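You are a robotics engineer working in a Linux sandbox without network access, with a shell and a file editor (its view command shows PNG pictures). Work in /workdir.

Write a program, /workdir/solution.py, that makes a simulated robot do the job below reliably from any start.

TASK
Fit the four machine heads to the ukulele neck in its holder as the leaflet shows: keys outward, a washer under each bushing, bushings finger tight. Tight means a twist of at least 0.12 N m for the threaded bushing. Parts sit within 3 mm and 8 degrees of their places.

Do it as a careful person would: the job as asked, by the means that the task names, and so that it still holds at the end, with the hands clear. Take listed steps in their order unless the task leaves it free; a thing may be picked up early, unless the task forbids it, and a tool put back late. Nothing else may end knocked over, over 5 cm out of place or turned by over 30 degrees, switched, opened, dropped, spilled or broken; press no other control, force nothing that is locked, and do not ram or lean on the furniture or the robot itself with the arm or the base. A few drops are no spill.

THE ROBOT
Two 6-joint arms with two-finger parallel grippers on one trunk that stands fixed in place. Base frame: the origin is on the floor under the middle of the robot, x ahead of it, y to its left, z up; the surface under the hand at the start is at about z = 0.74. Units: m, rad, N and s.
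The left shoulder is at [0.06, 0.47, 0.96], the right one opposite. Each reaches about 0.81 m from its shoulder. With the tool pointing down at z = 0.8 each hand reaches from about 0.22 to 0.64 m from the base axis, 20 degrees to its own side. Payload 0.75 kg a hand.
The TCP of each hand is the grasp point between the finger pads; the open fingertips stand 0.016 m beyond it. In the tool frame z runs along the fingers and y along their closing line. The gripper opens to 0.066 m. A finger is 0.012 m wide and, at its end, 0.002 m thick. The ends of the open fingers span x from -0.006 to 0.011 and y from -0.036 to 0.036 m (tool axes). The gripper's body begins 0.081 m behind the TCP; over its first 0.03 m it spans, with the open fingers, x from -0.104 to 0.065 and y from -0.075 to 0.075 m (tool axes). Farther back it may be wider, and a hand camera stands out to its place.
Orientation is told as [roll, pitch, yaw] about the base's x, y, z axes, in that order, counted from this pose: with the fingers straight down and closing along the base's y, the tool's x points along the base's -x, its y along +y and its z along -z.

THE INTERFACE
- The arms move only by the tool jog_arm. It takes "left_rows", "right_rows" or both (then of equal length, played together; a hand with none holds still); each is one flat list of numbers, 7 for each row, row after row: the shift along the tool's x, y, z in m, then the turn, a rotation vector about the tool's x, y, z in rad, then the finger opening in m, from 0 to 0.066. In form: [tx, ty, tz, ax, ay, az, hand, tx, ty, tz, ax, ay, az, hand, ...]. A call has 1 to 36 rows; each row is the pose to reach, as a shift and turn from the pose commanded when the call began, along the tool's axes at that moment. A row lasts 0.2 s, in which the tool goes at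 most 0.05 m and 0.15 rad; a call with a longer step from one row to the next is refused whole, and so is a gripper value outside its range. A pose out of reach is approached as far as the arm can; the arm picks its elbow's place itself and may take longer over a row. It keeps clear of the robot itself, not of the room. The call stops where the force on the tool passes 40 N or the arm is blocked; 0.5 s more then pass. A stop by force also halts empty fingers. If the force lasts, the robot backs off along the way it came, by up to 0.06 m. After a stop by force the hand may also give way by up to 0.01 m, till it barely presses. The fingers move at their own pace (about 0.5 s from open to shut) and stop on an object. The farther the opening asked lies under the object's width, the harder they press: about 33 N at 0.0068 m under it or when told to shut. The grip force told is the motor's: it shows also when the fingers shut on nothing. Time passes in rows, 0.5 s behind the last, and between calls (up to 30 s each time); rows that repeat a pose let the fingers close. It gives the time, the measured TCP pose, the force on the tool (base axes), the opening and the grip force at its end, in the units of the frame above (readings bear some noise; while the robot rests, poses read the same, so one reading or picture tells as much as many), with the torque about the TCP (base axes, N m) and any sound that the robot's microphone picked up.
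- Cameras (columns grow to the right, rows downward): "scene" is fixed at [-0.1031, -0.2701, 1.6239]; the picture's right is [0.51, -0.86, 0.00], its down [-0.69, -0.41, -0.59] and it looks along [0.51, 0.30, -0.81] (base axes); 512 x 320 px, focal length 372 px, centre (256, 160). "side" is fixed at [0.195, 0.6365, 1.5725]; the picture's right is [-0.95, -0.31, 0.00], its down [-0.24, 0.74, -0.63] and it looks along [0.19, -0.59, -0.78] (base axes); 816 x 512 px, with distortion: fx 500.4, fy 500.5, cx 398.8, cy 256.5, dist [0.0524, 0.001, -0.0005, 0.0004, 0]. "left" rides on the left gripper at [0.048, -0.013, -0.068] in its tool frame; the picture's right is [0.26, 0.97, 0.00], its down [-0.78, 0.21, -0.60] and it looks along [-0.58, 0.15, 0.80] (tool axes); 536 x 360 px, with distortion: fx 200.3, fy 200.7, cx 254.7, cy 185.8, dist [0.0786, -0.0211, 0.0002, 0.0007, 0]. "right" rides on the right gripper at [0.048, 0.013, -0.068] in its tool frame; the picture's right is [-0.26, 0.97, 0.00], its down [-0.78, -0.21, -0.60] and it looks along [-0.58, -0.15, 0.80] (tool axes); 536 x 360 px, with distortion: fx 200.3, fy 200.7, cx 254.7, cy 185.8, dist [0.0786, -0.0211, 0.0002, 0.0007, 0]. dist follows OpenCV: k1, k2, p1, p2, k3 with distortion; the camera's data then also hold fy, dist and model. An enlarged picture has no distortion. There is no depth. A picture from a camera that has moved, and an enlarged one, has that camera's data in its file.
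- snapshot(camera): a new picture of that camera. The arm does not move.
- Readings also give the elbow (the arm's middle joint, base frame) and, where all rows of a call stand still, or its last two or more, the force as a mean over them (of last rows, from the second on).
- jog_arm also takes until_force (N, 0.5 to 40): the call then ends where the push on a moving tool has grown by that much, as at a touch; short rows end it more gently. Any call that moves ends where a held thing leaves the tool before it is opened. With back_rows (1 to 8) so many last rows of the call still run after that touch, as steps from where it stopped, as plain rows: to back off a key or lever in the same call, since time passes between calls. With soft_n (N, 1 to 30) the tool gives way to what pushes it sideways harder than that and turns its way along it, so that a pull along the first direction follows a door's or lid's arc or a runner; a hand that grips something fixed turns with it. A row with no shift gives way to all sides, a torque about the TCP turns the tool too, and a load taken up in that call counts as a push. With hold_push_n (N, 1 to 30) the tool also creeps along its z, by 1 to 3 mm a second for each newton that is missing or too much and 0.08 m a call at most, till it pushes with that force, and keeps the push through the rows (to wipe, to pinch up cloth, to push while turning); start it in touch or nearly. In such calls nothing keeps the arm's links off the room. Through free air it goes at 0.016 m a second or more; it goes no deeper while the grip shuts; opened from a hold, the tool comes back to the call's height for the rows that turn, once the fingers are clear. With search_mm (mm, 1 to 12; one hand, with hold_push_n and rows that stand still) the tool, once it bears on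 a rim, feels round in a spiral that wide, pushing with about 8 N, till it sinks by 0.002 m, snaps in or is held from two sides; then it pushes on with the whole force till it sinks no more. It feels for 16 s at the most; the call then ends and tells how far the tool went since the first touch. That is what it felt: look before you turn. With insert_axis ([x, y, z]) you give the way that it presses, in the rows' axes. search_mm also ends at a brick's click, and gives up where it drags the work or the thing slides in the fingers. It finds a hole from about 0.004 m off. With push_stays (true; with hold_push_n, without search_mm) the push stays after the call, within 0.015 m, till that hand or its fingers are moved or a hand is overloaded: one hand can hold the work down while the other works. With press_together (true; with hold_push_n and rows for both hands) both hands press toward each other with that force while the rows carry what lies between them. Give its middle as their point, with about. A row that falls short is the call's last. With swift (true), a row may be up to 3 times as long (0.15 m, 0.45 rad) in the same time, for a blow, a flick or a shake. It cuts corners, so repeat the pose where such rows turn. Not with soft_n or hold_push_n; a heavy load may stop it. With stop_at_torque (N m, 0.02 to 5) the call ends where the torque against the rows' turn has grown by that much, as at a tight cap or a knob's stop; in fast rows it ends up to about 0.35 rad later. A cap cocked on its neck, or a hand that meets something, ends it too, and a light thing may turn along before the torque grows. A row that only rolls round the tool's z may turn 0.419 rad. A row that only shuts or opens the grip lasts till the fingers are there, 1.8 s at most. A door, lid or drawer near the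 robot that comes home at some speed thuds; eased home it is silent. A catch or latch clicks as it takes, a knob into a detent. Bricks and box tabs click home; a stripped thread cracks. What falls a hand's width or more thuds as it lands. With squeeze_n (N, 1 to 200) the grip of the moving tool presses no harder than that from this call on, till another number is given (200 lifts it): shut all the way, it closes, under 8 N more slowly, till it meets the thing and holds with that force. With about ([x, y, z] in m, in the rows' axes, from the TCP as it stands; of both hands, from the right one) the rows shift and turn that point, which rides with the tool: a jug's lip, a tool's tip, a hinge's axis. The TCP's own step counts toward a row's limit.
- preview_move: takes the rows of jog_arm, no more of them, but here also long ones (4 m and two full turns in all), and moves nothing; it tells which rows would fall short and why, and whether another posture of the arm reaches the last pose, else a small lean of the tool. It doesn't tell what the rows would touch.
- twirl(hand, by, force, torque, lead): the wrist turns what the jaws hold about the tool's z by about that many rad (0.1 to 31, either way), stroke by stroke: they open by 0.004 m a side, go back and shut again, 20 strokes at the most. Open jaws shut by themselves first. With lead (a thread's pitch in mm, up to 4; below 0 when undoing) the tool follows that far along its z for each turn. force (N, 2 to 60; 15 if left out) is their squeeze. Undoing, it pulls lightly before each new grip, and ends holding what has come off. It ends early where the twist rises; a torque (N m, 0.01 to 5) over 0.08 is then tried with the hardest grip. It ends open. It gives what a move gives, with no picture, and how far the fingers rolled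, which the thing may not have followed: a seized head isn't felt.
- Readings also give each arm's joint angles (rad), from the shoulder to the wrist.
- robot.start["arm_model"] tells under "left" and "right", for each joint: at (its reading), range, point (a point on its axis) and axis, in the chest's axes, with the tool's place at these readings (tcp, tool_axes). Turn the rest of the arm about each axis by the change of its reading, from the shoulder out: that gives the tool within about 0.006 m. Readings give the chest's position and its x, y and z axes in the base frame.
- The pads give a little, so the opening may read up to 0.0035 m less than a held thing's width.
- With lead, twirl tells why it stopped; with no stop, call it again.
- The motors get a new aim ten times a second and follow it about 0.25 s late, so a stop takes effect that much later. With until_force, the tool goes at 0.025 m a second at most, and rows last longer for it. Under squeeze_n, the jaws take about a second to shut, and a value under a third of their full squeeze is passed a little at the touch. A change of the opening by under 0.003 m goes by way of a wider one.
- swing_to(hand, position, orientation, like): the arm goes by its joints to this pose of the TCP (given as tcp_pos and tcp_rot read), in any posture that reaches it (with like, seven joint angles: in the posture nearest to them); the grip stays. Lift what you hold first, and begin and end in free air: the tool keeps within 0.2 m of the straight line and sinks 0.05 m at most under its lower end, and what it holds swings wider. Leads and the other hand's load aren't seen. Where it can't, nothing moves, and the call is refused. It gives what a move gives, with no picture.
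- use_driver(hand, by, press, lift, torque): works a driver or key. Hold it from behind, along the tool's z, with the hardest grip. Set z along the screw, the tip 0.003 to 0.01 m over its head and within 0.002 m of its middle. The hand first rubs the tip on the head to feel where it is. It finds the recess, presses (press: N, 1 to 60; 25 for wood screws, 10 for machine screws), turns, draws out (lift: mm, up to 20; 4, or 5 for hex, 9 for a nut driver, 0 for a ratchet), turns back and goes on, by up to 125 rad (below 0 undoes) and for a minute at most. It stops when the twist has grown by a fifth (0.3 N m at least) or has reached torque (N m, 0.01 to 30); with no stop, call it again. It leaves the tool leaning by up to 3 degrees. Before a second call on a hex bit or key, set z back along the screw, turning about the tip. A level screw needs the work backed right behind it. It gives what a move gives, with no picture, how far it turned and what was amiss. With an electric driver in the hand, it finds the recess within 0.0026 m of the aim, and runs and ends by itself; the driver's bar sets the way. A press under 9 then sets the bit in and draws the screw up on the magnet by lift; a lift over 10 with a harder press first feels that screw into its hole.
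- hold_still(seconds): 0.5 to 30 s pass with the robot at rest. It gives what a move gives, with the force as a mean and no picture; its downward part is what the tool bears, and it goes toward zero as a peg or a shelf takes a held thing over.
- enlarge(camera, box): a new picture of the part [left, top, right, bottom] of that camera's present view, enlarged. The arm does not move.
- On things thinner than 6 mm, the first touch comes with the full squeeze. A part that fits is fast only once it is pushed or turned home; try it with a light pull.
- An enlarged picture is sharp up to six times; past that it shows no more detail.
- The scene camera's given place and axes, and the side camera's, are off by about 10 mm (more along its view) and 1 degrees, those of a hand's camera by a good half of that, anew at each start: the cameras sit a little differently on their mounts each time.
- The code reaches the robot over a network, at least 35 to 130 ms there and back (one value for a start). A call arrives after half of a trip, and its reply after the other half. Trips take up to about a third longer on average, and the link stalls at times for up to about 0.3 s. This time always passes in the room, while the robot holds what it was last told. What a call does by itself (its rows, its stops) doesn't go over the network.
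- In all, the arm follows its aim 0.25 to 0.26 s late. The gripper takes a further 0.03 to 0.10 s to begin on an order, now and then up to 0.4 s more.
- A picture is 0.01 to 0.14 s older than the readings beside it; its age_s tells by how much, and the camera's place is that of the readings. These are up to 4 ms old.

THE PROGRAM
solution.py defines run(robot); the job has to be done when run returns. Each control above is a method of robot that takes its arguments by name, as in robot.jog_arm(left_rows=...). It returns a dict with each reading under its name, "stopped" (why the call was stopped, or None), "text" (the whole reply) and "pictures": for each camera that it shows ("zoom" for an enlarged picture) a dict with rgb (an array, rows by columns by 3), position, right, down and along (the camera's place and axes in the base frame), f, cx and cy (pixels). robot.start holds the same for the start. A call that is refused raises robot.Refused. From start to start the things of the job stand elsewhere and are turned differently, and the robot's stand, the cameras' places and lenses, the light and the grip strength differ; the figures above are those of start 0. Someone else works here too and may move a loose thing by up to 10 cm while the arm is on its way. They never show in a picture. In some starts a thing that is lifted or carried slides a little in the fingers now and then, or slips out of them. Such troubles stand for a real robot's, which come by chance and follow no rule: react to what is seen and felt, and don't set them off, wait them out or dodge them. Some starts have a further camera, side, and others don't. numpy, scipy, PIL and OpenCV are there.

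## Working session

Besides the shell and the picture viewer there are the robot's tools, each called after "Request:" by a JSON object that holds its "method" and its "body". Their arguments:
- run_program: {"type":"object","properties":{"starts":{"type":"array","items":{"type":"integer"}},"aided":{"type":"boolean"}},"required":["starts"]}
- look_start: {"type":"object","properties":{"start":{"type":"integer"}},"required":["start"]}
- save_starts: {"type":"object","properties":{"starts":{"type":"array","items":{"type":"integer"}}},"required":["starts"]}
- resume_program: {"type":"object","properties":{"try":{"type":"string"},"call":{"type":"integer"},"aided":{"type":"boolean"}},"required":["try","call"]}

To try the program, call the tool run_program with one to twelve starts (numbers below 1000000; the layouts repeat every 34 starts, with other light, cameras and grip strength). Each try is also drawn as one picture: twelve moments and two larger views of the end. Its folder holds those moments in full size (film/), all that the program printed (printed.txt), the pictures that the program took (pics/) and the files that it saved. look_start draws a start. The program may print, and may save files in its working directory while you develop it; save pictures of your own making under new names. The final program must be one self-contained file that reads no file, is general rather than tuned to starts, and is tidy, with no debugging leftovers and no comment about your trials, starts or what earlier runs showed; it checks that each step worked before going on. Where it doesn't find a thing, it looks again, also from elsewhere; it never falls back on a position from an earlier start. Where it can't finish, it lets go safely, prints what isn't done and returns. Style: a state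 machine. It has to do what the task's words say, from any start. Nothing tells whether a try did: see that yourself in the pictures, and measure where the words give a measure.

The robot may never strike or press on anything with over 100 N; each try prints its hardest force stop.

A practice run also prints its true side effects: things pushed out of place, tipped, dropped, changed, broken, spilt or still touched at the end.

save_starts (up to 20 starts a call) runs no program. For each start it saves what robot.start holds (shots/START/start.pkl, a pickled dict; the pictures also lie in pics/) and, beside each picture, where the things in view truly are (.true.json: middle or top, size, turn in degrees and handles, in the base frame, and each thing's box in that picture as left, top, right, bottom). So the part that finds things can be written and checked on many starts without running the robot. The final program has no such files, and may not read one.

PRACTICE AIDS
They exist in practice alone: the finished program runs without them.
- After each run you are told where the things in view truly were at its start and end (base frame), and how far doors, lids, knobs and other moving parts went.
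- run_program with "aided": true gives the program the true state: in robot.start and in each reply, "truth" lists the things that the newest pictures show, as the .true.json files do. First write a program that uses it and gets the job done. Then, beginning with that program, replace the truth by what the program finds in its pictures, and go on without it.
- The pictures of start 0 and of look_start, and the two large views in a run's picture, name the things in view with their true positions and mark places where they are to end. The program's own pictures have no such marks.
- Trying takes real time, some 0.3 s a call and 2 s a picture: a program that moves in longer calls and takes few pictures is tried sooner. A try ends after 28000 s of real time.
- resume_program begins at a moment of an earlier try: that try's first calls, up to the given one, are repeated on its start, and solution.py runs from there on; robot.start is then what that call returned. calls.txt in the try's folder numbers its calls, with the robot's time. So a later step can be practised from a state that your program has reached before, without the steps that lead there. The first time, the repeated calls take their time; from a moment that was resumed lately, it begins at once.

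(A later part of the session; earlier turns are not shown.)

```bash
cd /workdir && cat tmp/L.sh && for s in 85 87 70; do echo "=== $s"; grep -v "hover\|STATE\|tile\|candidate" runs/034_start$s/log.txt | awk -F'[][]' '$2>40' | cut -c1-210 | grep -v "examine washer\|examine bushing merit 0.[789]" | tail -n +1 | head -75; done
```

```text
#!/bin/bash
# L.sh run lo hi [exclude-regex] [include-regex]
grep -v -E "${4:-hover|stroke|STATE| q 0|base merit|held to|release}" /workdir/runs/$1/log.txt | grep -E "${5:-.}" | awk -F'[][]' -v a=$2 -v b=$3 '$2>=a && $2<=b' | sed -E 's/np.float(64|32)//g; s/ +/ /g; s/merit //; s/machine //; s/\[ /[/g; s/ \]/]/g' | cut -c1-${W:-170}
=== 85
[56] examine neck merit 0.79 len 836 lean 0 [311.62 217.8  754.31] [ 0.12 -0.28  0.84] mm [0.01 0.44 0.41] deg 
[60] examine neck merit 0.79 len 2444 lean 1 [309.24 219.45 754.06] [-0.03 -0.2  -0.54] mm [-0.18  0.15  0.07] deg 
[64] examine machine head merit 0.68 len 414 lean 0 [564.18 -86.91 765.29] [ 0.79 -0.57  0.17] mm [-0.01  0.04 -0.59] deg 
[65] examine machine head merit 0.57 len 392 lean 0 [469.86 -91.49 765.45] [-0.59 -0.16  0.18] mm [ 0.02 -0.02  0.32] deg 
[79] examine bushing merit 0.66 len 162 lean 0 [ 557.48 -224.77  747.12] [-0.62 -0.32  0.09] mm [-0.01 -0.01  0.82] deg [(0, 0.66), (0, 0.65)]
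[82] examine machine head merit 0.62 len 388 lean 0 [ 636.68 -201.08  765.31] [-0.05  0.02  0.07] mm [-0.12  0.06  0.15] deg 
[83] examine machine head merit 0.42 len 393 lean 90 [ 656.38 -284.33  755.08] [-5.32 -0.02 -0.52] mm [ 0.   -0.47 -0.  ] deg 
[84] examine machine head merit 0.11 len 271 lean 90 [ 690.98 -296.13  768.85] [ 0.02 -0.59 -0.1 ] mm [-1.73 -0.01 -0.  ] deg 
[95] examine bushing merit 0.68 len 162 lean 0 [417.8  279.87 747.12] [-0.44 -0.22  0.13] mm [-0.01  0.01 -0.54] deg [(0, 0.67), (0, 0.68)]
[98] examine bushing merit 0.36 len 178 lean 90 [283.36 301.1  774.54] [-0.66  0.02 -0.4 ] mm [-0.06  2.62  0.04] deg [(90, 0.3), (90, 0.36)]
[99] examine bushing merit 0.21 len 222 lean 180 [293.51  93.22 760.91] [ 0.27  0.4  -0.01] mm [-0.    0.    1.39] deg [(180, 0.21)]
[100] examine bushing merit 0.31 len 178 lean 90 [278.59 335.88 774.53] [-1.03  0.01 -0.59] mm [-0.03  5.01 -0.01] deg [(90, 0.31)]
[101] examine bushing merit 0.28 len 178 lean 90 [285.1  281.47 774.5 ] [ 1.42 -0.02  0.23] mm [-0.02 -4.31  0.  ] deg [(90, 0.28)]
[104] examine machine head merit 0.19 len 346 lean 90 [306.51 150.89 794.44] [-0.14 -0.26 -0.39] mm [-0.19  0.03  0.1 ] deg 
[105] examine bushing merit 0.18 len 184 lean 68 [292.98 185.75 773.88] [-1.11 -0.1  -0.25] mm [ 0.03 -0.52  0.21] deg [(68, 0.18)]
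[116] examine bushing merit 0.23 len 184 lean 90 [275.79 355.64 774.55] [-1.03  0.04  0.98] mm [ 0.02 -0.42  0.01] deg [(90, 0.23)]
[117] examine bushing merit 0.45 len 176 lean 90 [189.37 305.05 748.87] [ 0.74 -0.02  0.06] mm [ 0.03  0.84 -0.01] deg [(90, 0.42), (90, 0.45)]
[118] examine bushing merit 0.20 len 184 lean 90 [274.07 372.64 774.56] [-1.04  0.01  0.51] mm [-0.    0.72  0.  ] deg [(90, 0.2)]
[126] examine machine head merit 0.66 len 407 lean 0 [ 450.42 -201.43  765.3 ] [ 0.65 -0.54 -0.11] mm [ 0.   -0.01  0.47] deg 
[129] examine bushing merit 0.36 len 178 lean 90 [ 657.16 -299.84  748.89] [-0.08  0.03  0.53] mm [-0.03 -1.51 -0.  ] deg [(90, 0.36)]
[129] STOCK [('washer board', [361, -146, 748], 0, ''), ('neck', [309, 219, 754], 1, ''), ('machine head', [563, -87, 765], 0, ''), ('machine head', [469, -91, 766], 0, ''), ('washer', [335, -213, 758], 0, ''),
[129] PLAN bushing left post None cost 2.8 from [613.16  30.51 747.21] lean 0 tilt 37 KEEN
[132] stopped: stopped in row 24 (left hand): the force on the tool passed its limit at 40 N (the readings are from after the stop); the commanded pose is now the measured one
[132] SETBACK stopped in row 24 (left hand): the force on the tool passed its limit at 40 N (the readings are from after the stop); the commanded pose is now the measured one
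[133] PLAN bushing left post None cost 2.9 from [613.16  30.51 747.21] lean 0 tilt 37 KEEN
[137] stopped: stopped in row 4 (left hand): the force on the tool passed its limit at 40 N (the readings are from after the stop); the commanded pose is now the measured one
[137] SETBACK stopped in row 4 (left hand): the force on the tool passed its limit at 40 N (the readings are from after the stop); the commanded pose is now the measured one
[138] PLAN bushing left post None cost 2.5 from [615.06  31.36 747.71] lean 0 tilt 35 KEEN
[146] stopped: stopped in row 4 (left hand): the force on the tool passed its limit at 40 N (the readings are from after the stop); the commanded pose is now the measured one
[146] SETBACK stopped in row 4 (left hand): the force on the tool passed its limit at 40 N (the readings are from after the stop); the commanded pose is now the measured one
[147] PLAN bushing left post None cost 2.5 from [614.2   30.91 747.65] lean 0 tilt 35 KEEN
[151] stopped: stopped in row 8 (left hand): the force on the tool passed its limit at 40 N (the readings are from after the stop); the commanded pose is now the measured one
[151] SETBACK stopped in row 8 (left hand): the force on the tool passed its limit at 40 N (the readings are from after the stop); the commanded pose is now the measured one
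[152] PLAN bushing left post None cost 2.5 from [614.54  31.25 747.65] lean 0 tilt 35 KEEN
[156] stopped: stopped in row 6 (left hand): the force on the tool passed its limit at 40 N (the readings are from after the stop); the commanded pose is now the measured one
[156] SETBACK stopped in row 6 (left hand): the force on the tool passed its limit at 40 N (the readings are from after the stop); the commanded pose is now the measured one
[157] PLAN bushing left post None cost 2.5 from [614.37  31.14 747.53] lean 0 tilt 35 KEEN
[162] stopped: stopped in row 3 (left hand): the force on the tool passed its limit at 40 N (the readings are from after the stop); the commanded pose is now the measured one
[162] SETBACK stopped in row 3 (left hand): the force on the tool passed its limit at 40 N (the readings are from after the stop); the commanded pose is now the measured one
[163] PLAN bushing left post None cost 2.6 from [614.48  31.16 747.75] lean 0 tilt 35 KEEN
[167] stopped: stopped in row 8 (left hand): the force on the tool passed its limit at 40 N (the readings are from after the stop); the commanded pose is now the measured one
[167] SETBACK stopped in row 8 (left hand): the force on the tool passed its limit at 40 N (the readings are from after the stop); the commanded pose is now the measured one
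[168] PLAN bushing left post None cost 2.7 from [614.4   30.83 747.65] lean 0 tilt 35 KEEN
[175] SETBACK something holds the left hand back
[176] end; real 737 cpu 120
=== 87
[55] examine neck merit 0.82 len 959 lean 0 [324.88 202.21 753.89] [ 0.68 -0.35  0.09] mm [0.06 0.12 0.26] deg 
[58] examine machine head merit 0.66 len 414 lean 0 [ 505.   -126.95  765.14] [-0.29 -0.17  0.33] mm [ 0.09 -0.02 -0.23] deg 
[59] examine machine head merit 0.61 len 410 lean 0 [419.23 -89.52 765.31] [0.36 0.06 0.31] mm [-0.02 -0.04 -0.18] deg 
[67] examine bushing merit 0.22 len 179 lean 90 [ 222.73 -260.41  748.46] [ 0.17 -0.    0.32] mm [-0.05 -0.17  0.01] deg [(90, 0.22)]
[73] examine machine head merit 0.33 len 357 lean 90 [326.7  169.32 781.87] [-2.55 -0.01  1.63] mm [ 0.09  2.62 -0.02] deg 
[74] examine bushing merit 0.38 len 178 lean 90 [309.01 308.32 774.42] [-0.83  0.07 -0.37] mm [-0.04  7.24  0.01] deg [(90, 0.38)]
[75] examine bushing merit 0.24 len 178 lean 69 [339.66 247.51 775.01] [-0.99 -0.6  -1.56] mm [-0.01  6.31 -2.49] deg [(69, 0.24)]
[76] examine bushing merit 0.28 len 178 lean 90 [329.95 150.15 775.7 ] [-0.72  0.01  0.63] mm [-0.01  1.74 -0.01] deg [(90, 0.28)]
[77] examine bushing merit 0.42 len 179 lean 90 [333.25 175.26 774.4 ] [-1.75 -0.01  0.62] mm [-0.12  0.01 -0.  ] deg [(90, 0.33), (90, 0.42), (90, 0.41), (69, 0.37), (69, 0.36)]
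[78] examine bushing merit 0.30 len 178 lean 69 [335.2  201.34 773.77] [-0.35 -0.12 -0.3 ] mm [-0.03 -2.74  1.08] deg [(69, 0.3)]
[81] examine bushing merit 0.27 len 179 lean 69 [304.56 293.35 773.77] [-0.13 -0.06 -0.12] mm [-0.01  1.66 -0.66] deg [(69, 0.27)]
[82] examine bushing merit 0.23 len 161 lean 69 [298.7  166.88 775.06] [0.7  0.06 0.06] mm [-0.03 -2.9   1.13] deg [(69, 0.23)]
[83] examine bushing merit 0.30 len 184 lean 90 [305.11 264.34 774.43] [ 0.54 -0.01 -0.23] mm [ 0.01 -0.9   0.01] deg [(90, 0.3)]
[86] examine machine head merit 0.29 len 390 lean 90 [322.98 326.65 780.55] [ 0.43 -0.08  0.17] mm [ 0.03 -1.16  0.01] deg 
[87] examine bushing merit 0.24 len 178 lean 69 [304.28 245.19 773.78] [0.58 0.11 0.23] mm [-0.02 -0.41  0.16] deg [(69, 0.24)]
[88] examine bushing merit 0.26 len 176 lean 90 [346.42 344.5  775.66] [-0.6  -0.04  0.07] mm [ 0.02  0.1  -0.01] deg [(90, 0.26)]
[89] examine bushing merit 0.25 len 178 lean 90 [309.54 344.67 774.41] [0.4  0.01 0.1 ] mm [-0.02  0.63  0.  ] deg [(90, 0.25)]
[90] examine machine head merit 0.30 len 391 lean 90 [323.75 342.3  780.73] [-0.09  0.04  0.01] mm [ 0.02 -0.08 -0.01] deg 
[91] examine bushing merit 0.35 len 179 lean 69 [313.43 406.47 773.75] [-0.2  -0.07 -0.26] mm [-0.09 -0.15  0.06] deg [(69, 0.35)]
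[92] examine bushing merit 0.21 len 179 lean 69 [338.44 243.38 774.98] [ 0.31 -0.   -0.07] mm [-0.03 -0.59  0.23] deg [(69, 0.21)]
[93] examine bushing merit 0.26 len 176 lean 90 [352.94 403.85 774.41] [-0.07  0.01 -0.39] mm [-0.02 -1.11 -0.01] deg [(90, 0.26)]
[94] examine machine head merit 0.28 len 391 lean 90 [318.92 312.95 781.91] [-1.47  0.    0.08] mm [0.02 0.21 0.01] deg 
[95] examine machine head merit 0.26 len 296 lean 138 [338.14 349.65 775.86] [-0.43 -0.21  0.31] mm [-0.98 -0.02 -1.08] deg 
[100] examine machine head merit 0.48 len 394 lean 90 [351.25 384.19 780.57] [ 0.54 -0.01 -0.24] mm [ 0.12 -0.65  0.01] deg 
[101] examine bushing merit 0.22 len 176 lean 69 [351.63 345.11 773.78] [-0.35 -0.11 -0.23] mm [-0.    2.29 -0.88] deg [(69, 0.22)]
[102] examine machine head merit 0.28 len 298 lean 0 [339.41 271.42 792.16] [ 0.04 -0.5   0.09] mm [ 0.04 -0.09 -1.82] deg 
[103] examine bushing merit 0.25 len 159 lean 69 [342.64 242.07 773.78] [0.32 0.03 0.03] mm [-0.06  2.19 -0.86] deg [(69, 0.25)]
[104] examine machine head merit 0.27 len 285 lean 0 [341.64 292.59 790.86] [-0.    0.09 -0.06] mm [ 0.09  0.08 -1.77] deg 
[105] examine bushing merit 0.29 len 169 lean 90 [352.6  358.46 774.44] [ 0.05 -0.02  0.2 ] mm [ 0.01 -1.74  0.01] deg [(90, 0.29)]
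[116] examine machine head merit 0.69 len 394 lean 0 [ 582.22 -200.82  765.1 ] [ 0.36 -0.01  0.3 ] mm [-0.   -0.13 -0.63] deg 
[117] examine bushing merit 0.11 len 178 lean 90 [ 546.65 -348.57  748.47] [-0.27 -0.01 -0.2 ] mm [-0.01 -1.25 -0.01] deg [(90, 0.11)]
[120] examine machine head merit 0.65 len 399 lean 0 [ 435.51 -226.28  765.2 ] [-0.17  0.37  0.18] mm [ 0.21  0.16 -0.04] deg 
[121] examine machine head merit 0.65 len 183 lean 0 [ 452.23 -226.05  749.9 ] [22.77  4.26 32.97] mm [167.91  -1.3  -64.22] deg 
[124] examine bushing merit 0.35 len 179 lean 90 [ 251.86 -403.78  748.48] [ 0.67 -0.01  0.13] mm [-0.19 -0.13  0.  ] deg [(90, 0.35)]
[125] examine machine head merit 0.25 len 391 lean 90 [ 422.98 -318.47  754.7 ] [1.23 0.15 0.18] mm [-0.09  0.15  0.  ] deg 
[128] examine bushing merit 0.26 len 133 lean 90 [ 215.73 -268.21  748.49] [-0.22 -0.03  0.18] mm [-0.   -0.27 -0.  ] deg [(90, 0.26)]
[129] examine bushing merit 0.16 len 177 lean 90 [ 196.73 -272.    748.5 ] [ 0.62 -0.   -0.21] mm [-0.01  3.03  0.  ] deg [(90, 0.16)]
[134] examine bushing merit 0.18 len 230 lean 180 [287.49  73.25 761.13] [-0.23 -0.05  0.01] mm [ 0.01 -0.01  1.18] deg [(180, 0.18)]
[137] examine machine head merit 0.23 len 211 lean 138 [523.31  26.02 773.99] [-0.18  0.35  0.17] mm [ 0.11 -0.02  0.11] deg 
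[142] examine bushing merit 0.38 len 179 lean 69 [ 665.44 -286.17  747.86] [-0.26  0.06  0.13] mm [-0.1   0.34 -0.12] deg [(69, 0.38)]
[145] examine bushing merit 0.39 len 179 lean 90 [ 531.63 -446.67  748.49] [ 0.56 -0.01  0.48] mm [-0.15 -0.2  -0.  ] deg [(90, 0.39)]
[146] examine machine head merit 0.36 len 361 lean 90 [ 550.65 -472.67  768.53] [-0.02 -0.32 -2.41] mm [ 0.12 -0.06  0.01] deg 
[149] STOCK [('washer board', [306, -169, 748], 0, ''), ('neck', [324, 202, 754], 0, ''), ('machine head', [505, -127, 765], 0, ''), ('machine head', [419, -90, 766], 0, ''), ('bushing', [405, -37, 747], 0, '')
[149] PLAN bushing left post None cost 2.7 from [621.81  26.19 746.96] lean 0 tilt 38 KEEN
[157] gap 0.0185 [1.7  0.27 1.31] mm [ 0.35  0.41 -0.51] deg
[159] inhand bushing merit 0.93 0.0185 [-0.62  0.31  0.39] mm [-0.14 -0.12  0.14] deg
[159] PLAN bushing left post None cost 7.6 held to [330.   -49.51 739.99] lean 0
[162] inhand bushing merit 0.71 0.0185 [-0.23  0.11  0.16] mm [-0.64 -0.39  0.32] deg
[167] down [ 1.36  0.3  -0.06] mm [-0.21 -0.62  0.5 ] deg
[169] PLAN machine head right post 0 cost 6.1 from [ 582.55 -200.94  765.44] lean 0 tilt 40 to [527.29  41.74 757.99] lean 0
[173] examine machine head merit 0.71 len 391 lean 0 [ 582.55 -200.94  765.44] [-2.24 -0.11  0.3 ] mm [-0.1  -0.03 -0.23] deg 
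[177] gap 0.009 [ 0.39 -0.3   0.8 ] mm [ 0.21 -0.04  0.62] deg
[179] inhand machine head merit 0.51 0.009 [-0.07  0.33 -0.27] mm [ 0.11 -0.01  0.05] deg
[179] PLAN machine head right post 0 cost 4.2 held to [527.29  41.74 757.99] lean 0
[182] inhand machine head merit 0.60 0.009 [ 1.06  1.42 -0.41] mm [-0.18  0.37 -1.19] deg
[182] base merit 0.65 len 0.77 [-0.24 -0.07 -0.26] mm [-0.16  0.07  0.04] deg
[186] SUNK machine head right 0 0 tilt 40 [-0.06 -0.08  8.99] [-0.33  0.11  2.99] BLOCKED
[191] SUNK machine head right 0 1 tilt 41 [ 0.35 -0.1   8.88] [0.84 1.37 5.02] BLOCKED
[196] SUNK machine head right 0 2 tilt 40 [-0.36 -0.81  8.27] [-0.1  -0.31  2.16] in
[196] release [-0.1  -0.31  2.16]
[199] base merit 0.68 len 0.75 [-0.39 -0.13 -0.46] mm [-0.01  0.15  0.02] deg
[199] fitted machine head 0 merit 0.55 [-1.09 -0.87  0.57] lean 0.3 yaw 0.8
[199] PLAN machine head right post 1 cost 3.5 from [418.9  -89.63 765.63] lean 0 tilt 30 to [481.29  42.04 757.99] lean 0
[202] examine machine head merit 0.59 len 325 lean 0 [418.9  -89.63 765.63] [-0.79  0.02 -0.8 ] mm [0.01 0.21 2.63] deg 
[207] gap 0.0088 [-1.95  0.56  0.1 ] mm [-0.27 -0.19 -0.14] deg
[209] inhand machine head merit 0.49 0.0088 [-1.22 -2.55 -0.97] mm [-2.74  0.86 -1.03] deg
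[209] PLAN machine head right post 1 cost 2.8 held to [481.29  42.04 757.99] lean 0
[212] inhand machine head merit 0.61 0.0088 [0.37 1.21 1.17] mm [ 1.98 -0.78  0.82] deg
[212] base merit 0.71 len 0.88 [ 0.58 -0.51 -0.27] mm [-0.39 -0.29 -0.03] deg
[215] SUNK machine head right 1 0 tilt 30 [-0.02 -0.25  7.37] [0.97 1.29 3.95] BLOCKED
[225] SUNK machine head right 1 1 tilt 30 [0.01 0.4  8.96] [1.56 2.03 4.34] BLOCKED
[242] SUNK machine head right 1 2 tilt 30 [-0.61  0.7   7.28] [-0.14  0.67 -0.43] in
[242] release [-0.14  0.67 -0.43]
[245] base merit 0.72 len 1.31 [-0.53  0.05 -0.37] mm [-0.01  0.21  0.11] deg
[245] fitted machine head 1 merit 0.57 [-0.02  0.1  -0.82] lean 0.1 yaw 0.4
=== 70
[42] examine neck merit 0.85 len 961 lean 0 [273.38 185.22 752.28] [-0.39 -0.41 -0.72] mm [0.1  0.08 0.05] deg 
[46] examine machine head merit 0.63 len 414 lean 0 [ 444.27 -129.88  763.92] [0.13 0.45 0.44] mm [ 0.01 -0.14 -1.53] deg 
[57] examine machine head merit 0.62 len 413 lean 0 [ 372.43 -238.35  763.99] [ 0.29 -0.08  0.02] mm [-0.02  0.01  0.23] deg 
[59] examine bushing merit 0.30 len 179 lean 69 [ 327.94 -334.77  746.78] [-1.02  0.2   0.52] mm [-0.17  0.37 -0.15] deg [(69, 0.3)]
[62] examine machine head merit 0.57 len 388 lean 0 [ 491.63 -221.12  764.02] [ 0.65 -0.33  0.11] mm [-0.03 -0.12 -0.03] deg 
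[68] examine machine head merit 0.56 len 400 lean 0 [557.52 -95.95 764.09] [ 0.67 -0.22  0.12] mm [-0.21  0.17  0.67] deg 
[69] examine machine head merit 0.36 len 200 lean 138 [465.15  -9.09 772.9 ] [ 0.27  0.04 -0.27] mm [-0.02 -0.04  0.04] deg 
[70] examine bushing merit 0.33 len 178 lean 69 [483.07  63.09 771.05] [ 0.21 -0.19 -0.44] mm [ 0.02  0.51 -0.21] deg [(69, 0.33)]
[74] examine machine head merit 0.34 len 376 lean 90 [482.75  65.86 791.65] [-0.07  1.8  -0.87] mm [-0.39  0.12 -0.03] deg 
[75] examine machine head merit 0.23 len 294 lean 138 [462.9   61.03 772.82] [-0.12 -0.85  0.27] mm [ 0.36 -0.02  0.45] deg 
[76] examine machine head merit 0.29 len 376 lean 90 [412.53  65.95 791.4 ] [-0.01  0.69 -0.73] mm [0.54 0.01 0.02] deg 
[88] examine machine head merit 0.32 len 307 lean 138 [410.6   -3.8  773.22] [ 0.18 -0.23 -0.04] mm [-0.08  0.05 -0.1 ] deg 
[101] STOCK [('neck', [273, 185, 752], 0, ''), ('washer board', [265, -209, 747], 0, ''), ('machine head', [444, -130, 764], 0, ''), ('washer', [238, -230, 757], 0, ''), ('washer', [240, -184, 758], 0, ''), ('w
[101] PLAN machine head right post 1 cost 0.9 from [ 372.14 -238.35  764.  ] lean 0 tilt 10 to [426.78  -6.11 756.92] lean 0
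[105] examine machine head merit 0.49 len 383 lean 0 [ 372.14 -238.35  764.  ] [-0.63 -1.6  -0.59] mm [-0.03  0.    0.48] deg 
[111] gap 0.0086 [ 0.03 -0.78  0.31] mm [-0.45  0.81 -0.23] deg
[113] inhand machine head merit 0.55 0.0086 [ 0.   -0.57  1.46] mm [ 0.36 -0.16  0.35] deg
[113] PLAN machine head right post 1 cost 1.0 held to [426.78  -6.11 756.92] lean 0
[116] inhand machine head merit 0.60 0.0086 [-0.09  0.16 -0.13] mm [-0.78  0.01 -0.32] deg
[116] base merit 0.78 len 0.95 [ 0.22 -0.2  -0.25] mm [ 0.17 -0.22 -0.05] deg
[120] SUNK machine head right 1 0 tilt 10 [ 0.36 -0.2   7.76] [0.66 4.82 7.32] BLOCKED
[129] SUNK machine head right 1 1 tilt 10 [ 0.27 -0.02  7.98] [3.22 2.39 7.54] BLOCKED
[136] SUNK machine head right 1 2 tilt 10 [ 0.07 -0.06  9.19] [0.58 0.55 6.57] BLOCKED
[139] inhand machine head merit 0.51 0.0086 [ 0.04  0.47 -1.07] mm [ 0.55 -1.09  0.71] deg
[139] base merit 0.79 len 0.93 [ 0.51 -0.35 -0.27] mm [ 0.12 -0.29 -0.07] deg
[144] SUNK machine head right 1 3 tilt 11 [0.96 0.53 8.9 ] [1.24 0.98 5.78] BLOCKED
[153] SUNK machine head right 1 4 tilt 11 [-0.26  0.08  9.69] [ 0.43 -0.01  1.18] in
[153] release [ 0.43 -0.01  1.18]
[156] base merit 0.78 len 1.10 [ 0.56 -0.16 -0.18] mm [-0.02 -0.13 -0.11] deg
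[156] fitted machine head 1 merit 0.59 [-0.14 -0.33  0.36] lean 0.6 yaw -0.3
[156] PLAN machine head right post 2 cost 3.7 from [ 444.27 -129.82  764.41] lean 0 tilt 30 to [472.96  47.74 756.92] lean 0
[160] examine machine head merit 0.70 len 406 lean 0 [ 444.27 -129.82  764.41] [-0.38 -0.96 -1.05] mm [-0.13  0.32  1.58] deg 
[168] gap 0.0086 [0.13 0.32 0.72] mm [-0.28  0.35  0.57] deg
[170] inhand machine head merit 0.45 0.0086 [ 0.62  0.42 -0.44] mm [ 0.27  0.38 -0.99] deg
[170] PLAN machine head right post 2 cost 2.2 held to [472.96  47.74 756.92] lean 0
[173] inhand machine head merit 0.45 0.0086 [-0.52 -0.08  0.21] mm [ 0.64  0.1  -0.27] deg
[173] base merit 0.82 len 0.55 [-0.13  0.23 -0.13] mm [-0.02  0.43  0.44] deg
[179] SUNK machine head right 2 0 tilt 30 [-0.33  0.33  8.29] [1.71 1.33 4.71] BLOCKED
[187] SUNK machine head right 2 1 tilt 30 [-0.62  0.09  8.58] [2.32 2.76 5.3 ] BLOCKED
[203] SUNK machine head right 2 2 tilt 30 [-0.76 -0.57  7.68] [0.92 0.57 3.94] BLOCKED
[206] inhand machine head merit 0.45 0.0086 [-2.06 -1.95  1.43] mm [-2.72  3.01 -1.17] deg
[206] base merit 0.82 len 0.56 [-0.15  0.06 -0.05] mm [-0.03  0.36  0.34] deg
[218] SUNK machine head right 2 3 tilt 34 [0.03 0.43 9.69] [2.42 3.23 6.59] BLOCKED
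[234] SUNK machine head right 2 4 tilt 33 [-0.56 -0.56  9.26] [ 0.27 -0.23  5.64] BLOCKED
[240] SUNK machine head right 2 5 tilt 34 [ 0.7  -0.45  8.82] [4.55 0.63 6.74] BLOCKED
[243] inhand machine head merit 0.42 0.0086 [ 1.83  0.89 -2.01] mm [ 1.14 -1.73  0.79] deg
[243] base merit 0.83 len 0.54 [-0.05  0.38 -0.16] mm [0.02 0.34 0.36] deg
[248] SUNK machine head right 2 6 tilt 31 [-0.33  0.93  9.37] [ 0.98  0.24 -1.03] in
[248] release [ 0.98  0.24 -1.03]
[251] base merit 0.72 len 0.54 [ 0.06  0.33 -0.39] mm [0.01 0.2  0.18] deg
[251] fitted machine head 2 merit 0.57 [-0.72 -0.45  0.54] lean 0.5 yaw -0.6
[251] PLAN machine head right post 3 cost 2.0 from [ 491.22 -220.57  764.17] lean 0 tilt 20 to [426.96  47.89 756.92] lean 0
[254] examine machine head merit 0.55 len 359 lean 0 [ 491.22 -220.57  764.17] [-0.66 -0.99 -0.51] mm [-0.05  0.    0.13] deg 
[258] gap 0.0086 [ 0.23 -0.13 -0.24] mm [ 0.66  0.32 -0.4 ] deg
[260] inhand machine head merit 0.50 0.0086 [-0.49 -0.28 -0.84] mm [ 0.52 -0.8  -0.05] deg
[260] PLAN machine head right post 3 cost 1.8 held to [426.96  47.89 756.92] lean 0
[263] inhand machine head merit 0.54 0.0086 [-0.26 -0.11  0.51] mm [-1.78  0.56 -0.02] deg
[263] base merit 0.70 len 0.64 [ 0.09 -0.07 -0.57] mm [ 0.08 -0.6  -0.14] deg
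[269] SUNK machine head right 3 0 tilt 19 [0.51 0.1  7.38] [0.99 1.14 5.77] BLOCKED
[276] SUNK machine head right 3 1 tilt 19 [-0.31 -0.12  8.82] [0.3  0.14 1.  ] in
[276] release [0.3  0.14 1.  ]
[279] base merit 0.59 len 0.78 [ 0.31  0.34 -0.54] mm [ 0.23 -0.29 -0.02] deg
[279] fitted machine head 3 merit 0.52 [0.03 0.04 0.47] lean 0.1 yaw -0.6
[279] PLAN machine head right post None cost 0.6 from [556.78 -95.94 764.15] lean 0 tilt 22 KEEN
[282] examine machine head merit 0.58 len 336 lean 0 [556.78 -95.94 764.15] [-0.48  0.18 -0.2 ] mm [-0.01  0.1   1.27] deg 
[292] gap 0.0086 [-2.33  0.01  0.12] mm [-0.36 -0.09  0.5 ] deg
[294] inhand machine head merit 0.51 0.0086 [ 0.3   0.16 -0.58] mm [-0.36 -0.48 -1.44] deg
[298] SETBACK no machine head can be taken to its place
[299] SETBACK no machine head can be taken to its place
[300] SETBACK no machine head can be taken to its place
[301] SETBACK no machine head can be taken to its place
[302] SETBACK no machine head can be taken to its place
[303] SETBACK no machine head can be taken to its place
[304] SETBACK no machine head can be taken to its place
[305] SETBACK no machine head can be taken to its place
```

```bash
cd /workdir && for s in 72 80 73; do echo "=== $s"; W=200 tmp/L.sh 034_start$s 0 2000 'hover|STATE' 'PLAN|SETBACK|down|stopped|SOUND|STOCK' | grep -v "held to.*758.\|held to .*757\.\|held to .*756\." | sed -E "s/\('(washer|neck|washer board)', [^)]*\),? ?//g" | cut -c1-150; done
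```

```text
=== 72
[118] STOCK [('head', [467, -87, 766], 0, ''), ('bushing', [332, -8, 747], 0, ''), ('bushing', [429, -47, 747], 180, ''), (
[118] PLAN head left post 0 cost 2.0 from [198.91 51.54 765.04] lean 0 tilt 20 to [474.35 43.59 758.47] lean 0
[170] PLAN head left post 2 cost 6.1 from [467.46 -87. 766.11] lean 0 tilt 40 to [473.84 97.59 758.47] lean 0
[173] SETBACK the head is no longer there
[252] STOCK [('bushing', [332, -8, 747], 0, ''), ('bushing', [429, -47, 747], 180, ''), ('bushing', [395, -89, 747], 0, '')
[252] PLAN head right post 1 cost 2.6 from [549.45 -129.37 765.85] lean 0 tilt 20 to [428.35 43.16 758.47] lean 0
[294] PLAN head right post 2 cost 7.0 from [468.98 -173.26 765.38] lean 0 tilt 40 to [473.84 97.59 758.47] lean 0
[325] PLAN head right post None cost 16.7 from [650.55 -113.32 765.87] lean 0 tilt 30 to [515.45 -83.38 740.47] lean 0
[335] PLAN head right post None cost 16.8 held to [463.2 -141.78 740.47] lean 0
[344] down [-1.17 0.01 -0.81] mm [0.32 0.75 0.18] deg
[346] PLAN head right post None cost 11.3 from [480. -141.78 765.47] lean 0 tilt 0 to [401.6 -187.23 740.47] lean 0
[359] PLAN head right post None cost 15.4 held to [480. -124.98 740.47] lean 0
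[367] down [-1.4 0.11 1.08] mm [0.16 0.18 -0.34] deg
[369] PLAN head right post None cost 7.1 from [480. -141.78 765.47] lean 0 tilt 30 to [543.2 308.22 740.47] lean 0
[380] PLAN head right post None cost 16.5 held to [480. -124.98 740.47] lean 0
[386] down [-0.12 0.3 -0.41] mm [-0.16 -0.04 -0.21] deg
[388] PLAN head right post None cost 7.1 from [480. -141.78 765.47] lean 0 tilt 30 to [543.2 308.22 740.47] lean 0
[403] PLAN head right post None cost 16.6 held to [480. -124.98 740.47] lean 0
[409] down [0.87 -0.74 -0.75] mm [-0.32 0.03 0.03] deg
[411] PLAN head right post None cost 7.1 from [480. -141.78 765.47] lean 0 tilt 30 to [543.2 308.22 740.47] lean 0
[423] PLAN head right post None cost 16.2 held to [480. -124.98 740.47] lean 0
[429] down [0.17 0.22 -0.56] mm [0.16 -0.05 0.11] deg
[431] PLAN head right post None cost 7.1 from [480. -141.78 765.47] lean 0 tilt 30 to [543.2 308.22 740.47] lean 0
[439] PLAN head right post None cost 16.4 held to [480. -124.98 740.47] lean 0
[444] down [-0.79 0.19 -0.3] mm [0.02 -0. 0.07] deg
[446] PLAN head right post None cost 7.1 from [480. -141.78 765.47] lean 0 tilt 30 to [543.2 308.22 740.47] lean 0
[454] PLAN head right post None cost 16.5 held to [480. -124.98 740.47] lean 0
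[464] down [-0.81 -0.49 -0.09] mm [0.16 -0.35 0.1] deg
[466] PLAN head right post None cost 7.1 from [480. -141.78 765.47] lean 0 tilt 30 to [543.2 308.22 740.47] lean 0
[476] PLAN head right post None cost 16.5 held to [480. -124.98 740.47] lean 0
[481] down [-2.24 2.04 2.38] mm [0.3 0.39 0.21] deg
=== 80
[124] STOCK [('head', [527, -69, 765], 0, ''), ('machine head', [528, 15, 765], 0, ''), ('bushing', [402, 80, 747], 0, ''), 
[124] PLAN head left post 0 cost 2.0 from [528.09 15.37 765.31] lean 0 tilt 20 to [522.16 103.7 757.84] lean 0
[161] PLAN head right post None cost 6.0 from [450.87 -102.05 764.46] lean 0 tilt 10 to [443.2 -12.42 739.84] lean 0
[173] PLAN head right post None cost 5.6 held to [443.2 -12.42 739.84] lean 0
[182] down [1.69 1.13 2.28] mm [0.47 -0.27 0.18] deg
[184] PLAN head left post 2 cost 1.2 from [460. -12.42 764.84] lean 0 tilt 10 to [521.18 157.7 757.84] lean 0
[280] SETBACK the head doesn't go in
[294] PLAN head right post 1 cost 7.2 from [527.21 -69.3 764.56] lean 0 tilt 40 to [476.17 102.87 757.84] lean 0
[335] PLAN head left post None cost 12.1 from [614.34 10.36 764.77] lean 0 tilt 50 to [390. 240.78 739.84] lean 0
[341] SETBACK the head is no longer there
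[425] STOCK [('bushing', [401, 82, 747], 0, ''), ('bushing', [268, 53, 746], 0, ''), ('w
[425] PLAN head left post None cost 11.5 from [614.67 10.07 764.52] lean 0 tilt 50 to [380. 353.5 739.84] lean 0
[428] SETBACK the head is no longer there
[513] STOCK [('bushing', [402, 81, 746], 0, ''), ('bushing', [269, 52, 747], 0, ''), ('w
[513] PLAN head left post None cost 11.7 from [615.33 10. 764.98] lean 0 tilt 50 to [398.4 271.08 739.84] lean 0
[517] stopped: stopped in row 5 (left hand): the force on the tool passed its limit at 40 N (the readings are from after the stop); the commanded pose
[517] SETBACK stopped in row 5 (left hand): the force on the tool passed its limit at 40 N (the readings are from after the stop); the commanded pose 
[518] PLAN head left post None cost 19.2 from [619.69 10.63 765.16] lean 0 tilt 50 to [398.4 271.08 739.84] lean 0
[523] SETBACK something holds the left hand back
[524] PLAN head left post None cost 13.6 from [619.43 9.83 765.56] lean 0 tilt 50 to [390. 239.73 739.84] lean 0
[527] SETBACK the head is no longer there
[614] STOCK [('bushing', [401, 81, 747], 0, ''), ('bushing', [268, 52, 746], 0, ''), ('w
[614] PLAN head left post None cost 12.1 from [615.11 9.94 765.01] lean 0 tilt 50 to [380. 239.87 739.84] lean 0
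[618] SETBACK the head is no longer there
[707] STOCK [('bushing', [401, 81, 746], 0, ''), ('bushing', [269, 52, 746], 0, ''), ('w
[707] PLAN head left post None cost 12.7 from [615.16 9.94 764.61] lean 0 tilt 50 to [380. 343.42 739.84] lean 0
[710] SETBACK the head is no longer there
[792] STOCK [('bushing', [401, 82, 747], 0, ''), ('bushing', [268, 52, 746], 0, ''), ('w
[792] PLAN head left post None cost 13.2 from [614.74 10.07 764.69] lean 0 tilt 50 to [380. 343.46 739.84] lean 0
[796] SETBACK the head is no longer there
=== 73
[120] STOCK [('head', [537, -96, 764], 0, ''), ('bushing', [515, -158, 746], 0, ''), (
[120] PLAN head right post 0 cost 6.5 from [574.03 -264.92 763.69] lean 0 tilt 40 to [579.91 -3.25 756.95] lean 0
[149] PLAN head right post None cost 8.8 from [537.5 -95.88 764.33] lean 0 tilt 20 to [260. -39.37 738.95] lean 0
[152] SETBACK the head is no longer there
[240] STOCK [('head', [584, -116, 764], 0, ''), ('bushing', [515, -158, 746], 0, ''), 
[240] PLAN head right post None cost 10.1 from [583.99 -116.11 763.95] lean 0 tilt 20 to [251.6 -42.38 738.95] lean 0
[250] PLAN head right post None cost 8.9 held to [251.6 -42.38 738.95] lean 0
[258] down [-0.4 -2.09 -2.75] mm [-0.86 0.26 -0.31] deg
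[259] SOUND heard: thud, thud
[260] PLAN head left post 2 cost 4.2 from [260. -56.92 763.95] lean 0 tilt 30 to [579.43 50.75 756.95] lean 0
[264] SETBACK the head is no longer there
[265] PLAN head right post 1 cost 5.0 from [618.22 -154.05 763.86] lean 0 tilt 30 to [533.92 -3.66 756.95] lean 0
[288] PLAN head right post None cost 11.5 from [695.82 -268.62 763.64] lean 0 tilt 30 to [268.4 -42.38 738.95] lean 0
[301] PLAN head right post None cost 10.1 held to [270. 66.28 738.95] lean 0
[309] down [2.72 -1.45 1.37] mm [-0.21 -0.71 0.09] deg
[310] SOUND heard: thud
[311] PLAN head left post 2 cost 4.4 from [270. 83.08 763.95] lean 0 tilt 30 to [579.43 50.75 756.95] lean 0
[315] SETBACK the head is no longer there
[498] STOCK [('bushing', [302, -217, 746], 0, ''), 
[498] PLAN head right post None cost 21.3 from [253.42 -299.72 753.64] lean 90 tilt 40 to [260. -40.56 738.95] lean 0
[501] SETBACK the head is no longer there
[502] PLAN head right post None cost 23.2 from [559.91 -360.25 753.54] lean 90 tilt 51 to [270. -4.16 738.95] lean 0
[505] SETBACK the head is no longer there
[701] STOCK [('bushing', [302, -217, 746], 0, ''), 
[701] PLAN head left post None cost 23.5 from [505.02 -6.12 797.26] lean 0 tilt 50 to [280. 169.51 738.95] lean 0
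[705] SETBACK the head is no longer there
[706] PLAN head right post None cost 32.6 from [654.41 -346.83 753.64] lean 90 tilt 22 to [245. 29.51 753.65] lean 90
[711] SETBACK the head is no longer there
[879] STOCK [('bushing', [302, -217, 746], 0, ''), 
[879] PLAN head right post None cost 21.9 from [546.45 -362.02 753.73] lean 90 tilt 41 to [261.6 68.17 738.95] lean 0
[882] SETBACK the head is no longer there
[1084] STOCK [('bushing', [301, -217, 746], 0, ''), ('washer', [368, -131, 758], 0, ''
[1084] SETBACK no head was found
```

```bash
cd /workdir && for s in 85 87 71 72 83 70 73 84 80 78 76 69; do echo "== $s"; grep STOCK runs/034_start$s/log.txt | python3 -c "
import sys,re
for l in sys.stdin:
    L=eval(l[l.index('STOCK')+6:])
    print(l[:6],' '.join('%s(%d,%d,%d)l%d%s'%(n[0],*p[:2],p[2]-740,t,q) for n,p,t,q in L if t>2 or q), '|',{k:sum(x[0]==k for x in L) for k in ('machine head','bushing','washer')}.values())
" | sed 's/dict_values//'; done
```

```text
== 85
[129]  m(662,-284,15)l90? b(189,305,9)l90? | ([5, 5, 4])
== 87
[149]  m(351,384,41)l90 | ([6, 4, 4])
== 71
[118]  b(390,-132,9)l90 | ([4, 4, 4])
== 72
[118]  b(429,-47,7)l180 b(297,368,34)l68? | ([4, 5, 4])
[252]  b(429,-47,7)l180 b(296,348,35)l90? b(293,329,35)l90? m(427,120,53)l90? m(629,-294,15)l90? | ([5, 6, 4])
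== 83
[377]  b(426,-219,6)l180? m(615,-304,14)l90? b(677,-307,7)l69? b(332,375,32)l90? b(338,247,32)l90? m(642,-315,14)l90? b(532,-400,8)l90? | ([4, 8, 4])
== 70
[101]  m(465,-9,33)l138? | ([5, 4, 4])
== 73
[120]  b(413,188,36)l90? | ([4, 5, 4])
[240]  m(702,-355,14)l90? | ([4, 4, 4])
[498]  m(253,-300,14)l90? b(312,-340,7)l90? m(560,-360,14)l90? m(570,-24,43)l138? | ([3, 5, 4])
[701]  b(234,252,7)l69? b(378,288,35)l90? b(406,212,34)l69? m(654,-347,14)l90? m(505,-6,57)l0? m(572,-24,43)l138? | ([3, 7, 4])
[879]  b(310,-340,7)l90? m(546,-362,14)l90 b(409,213,34)l69? b(408,182,34)l69? | ([1, 7, 4])
[1084]  | ([0, 4, 4])
== 84
[109]   | ([4, 4, 4])
[771]   | ([0, 3, 0])
== 80
[124]  b(193,122,8)l69? | ([4, 5, 4])
[425]   | ([1, 4, 4])
[513]  b(345,-268,8)l90? b(313,237,32)l90 b(312,368,34)l90? b(312,350,32)l90? | ([1, 8, 4])
[614]   | ([1, 4, 4])
[707]  b(345,-267,8)l90? b(276,370,34)l90? | ([1, 6, 4])
[792]   | ([1, 4, 4])
== 78
[108]  b(264,330,32)l68? m(676,-357,14)l90? | ([5, 5, 4])
== 76
[122]  m(317,311,35)l138? | ([5, 4, 4])
== 69
[115]  n(333,243,13)l0? b(543,-282,9)l90? | ([4, 5, 4])
```

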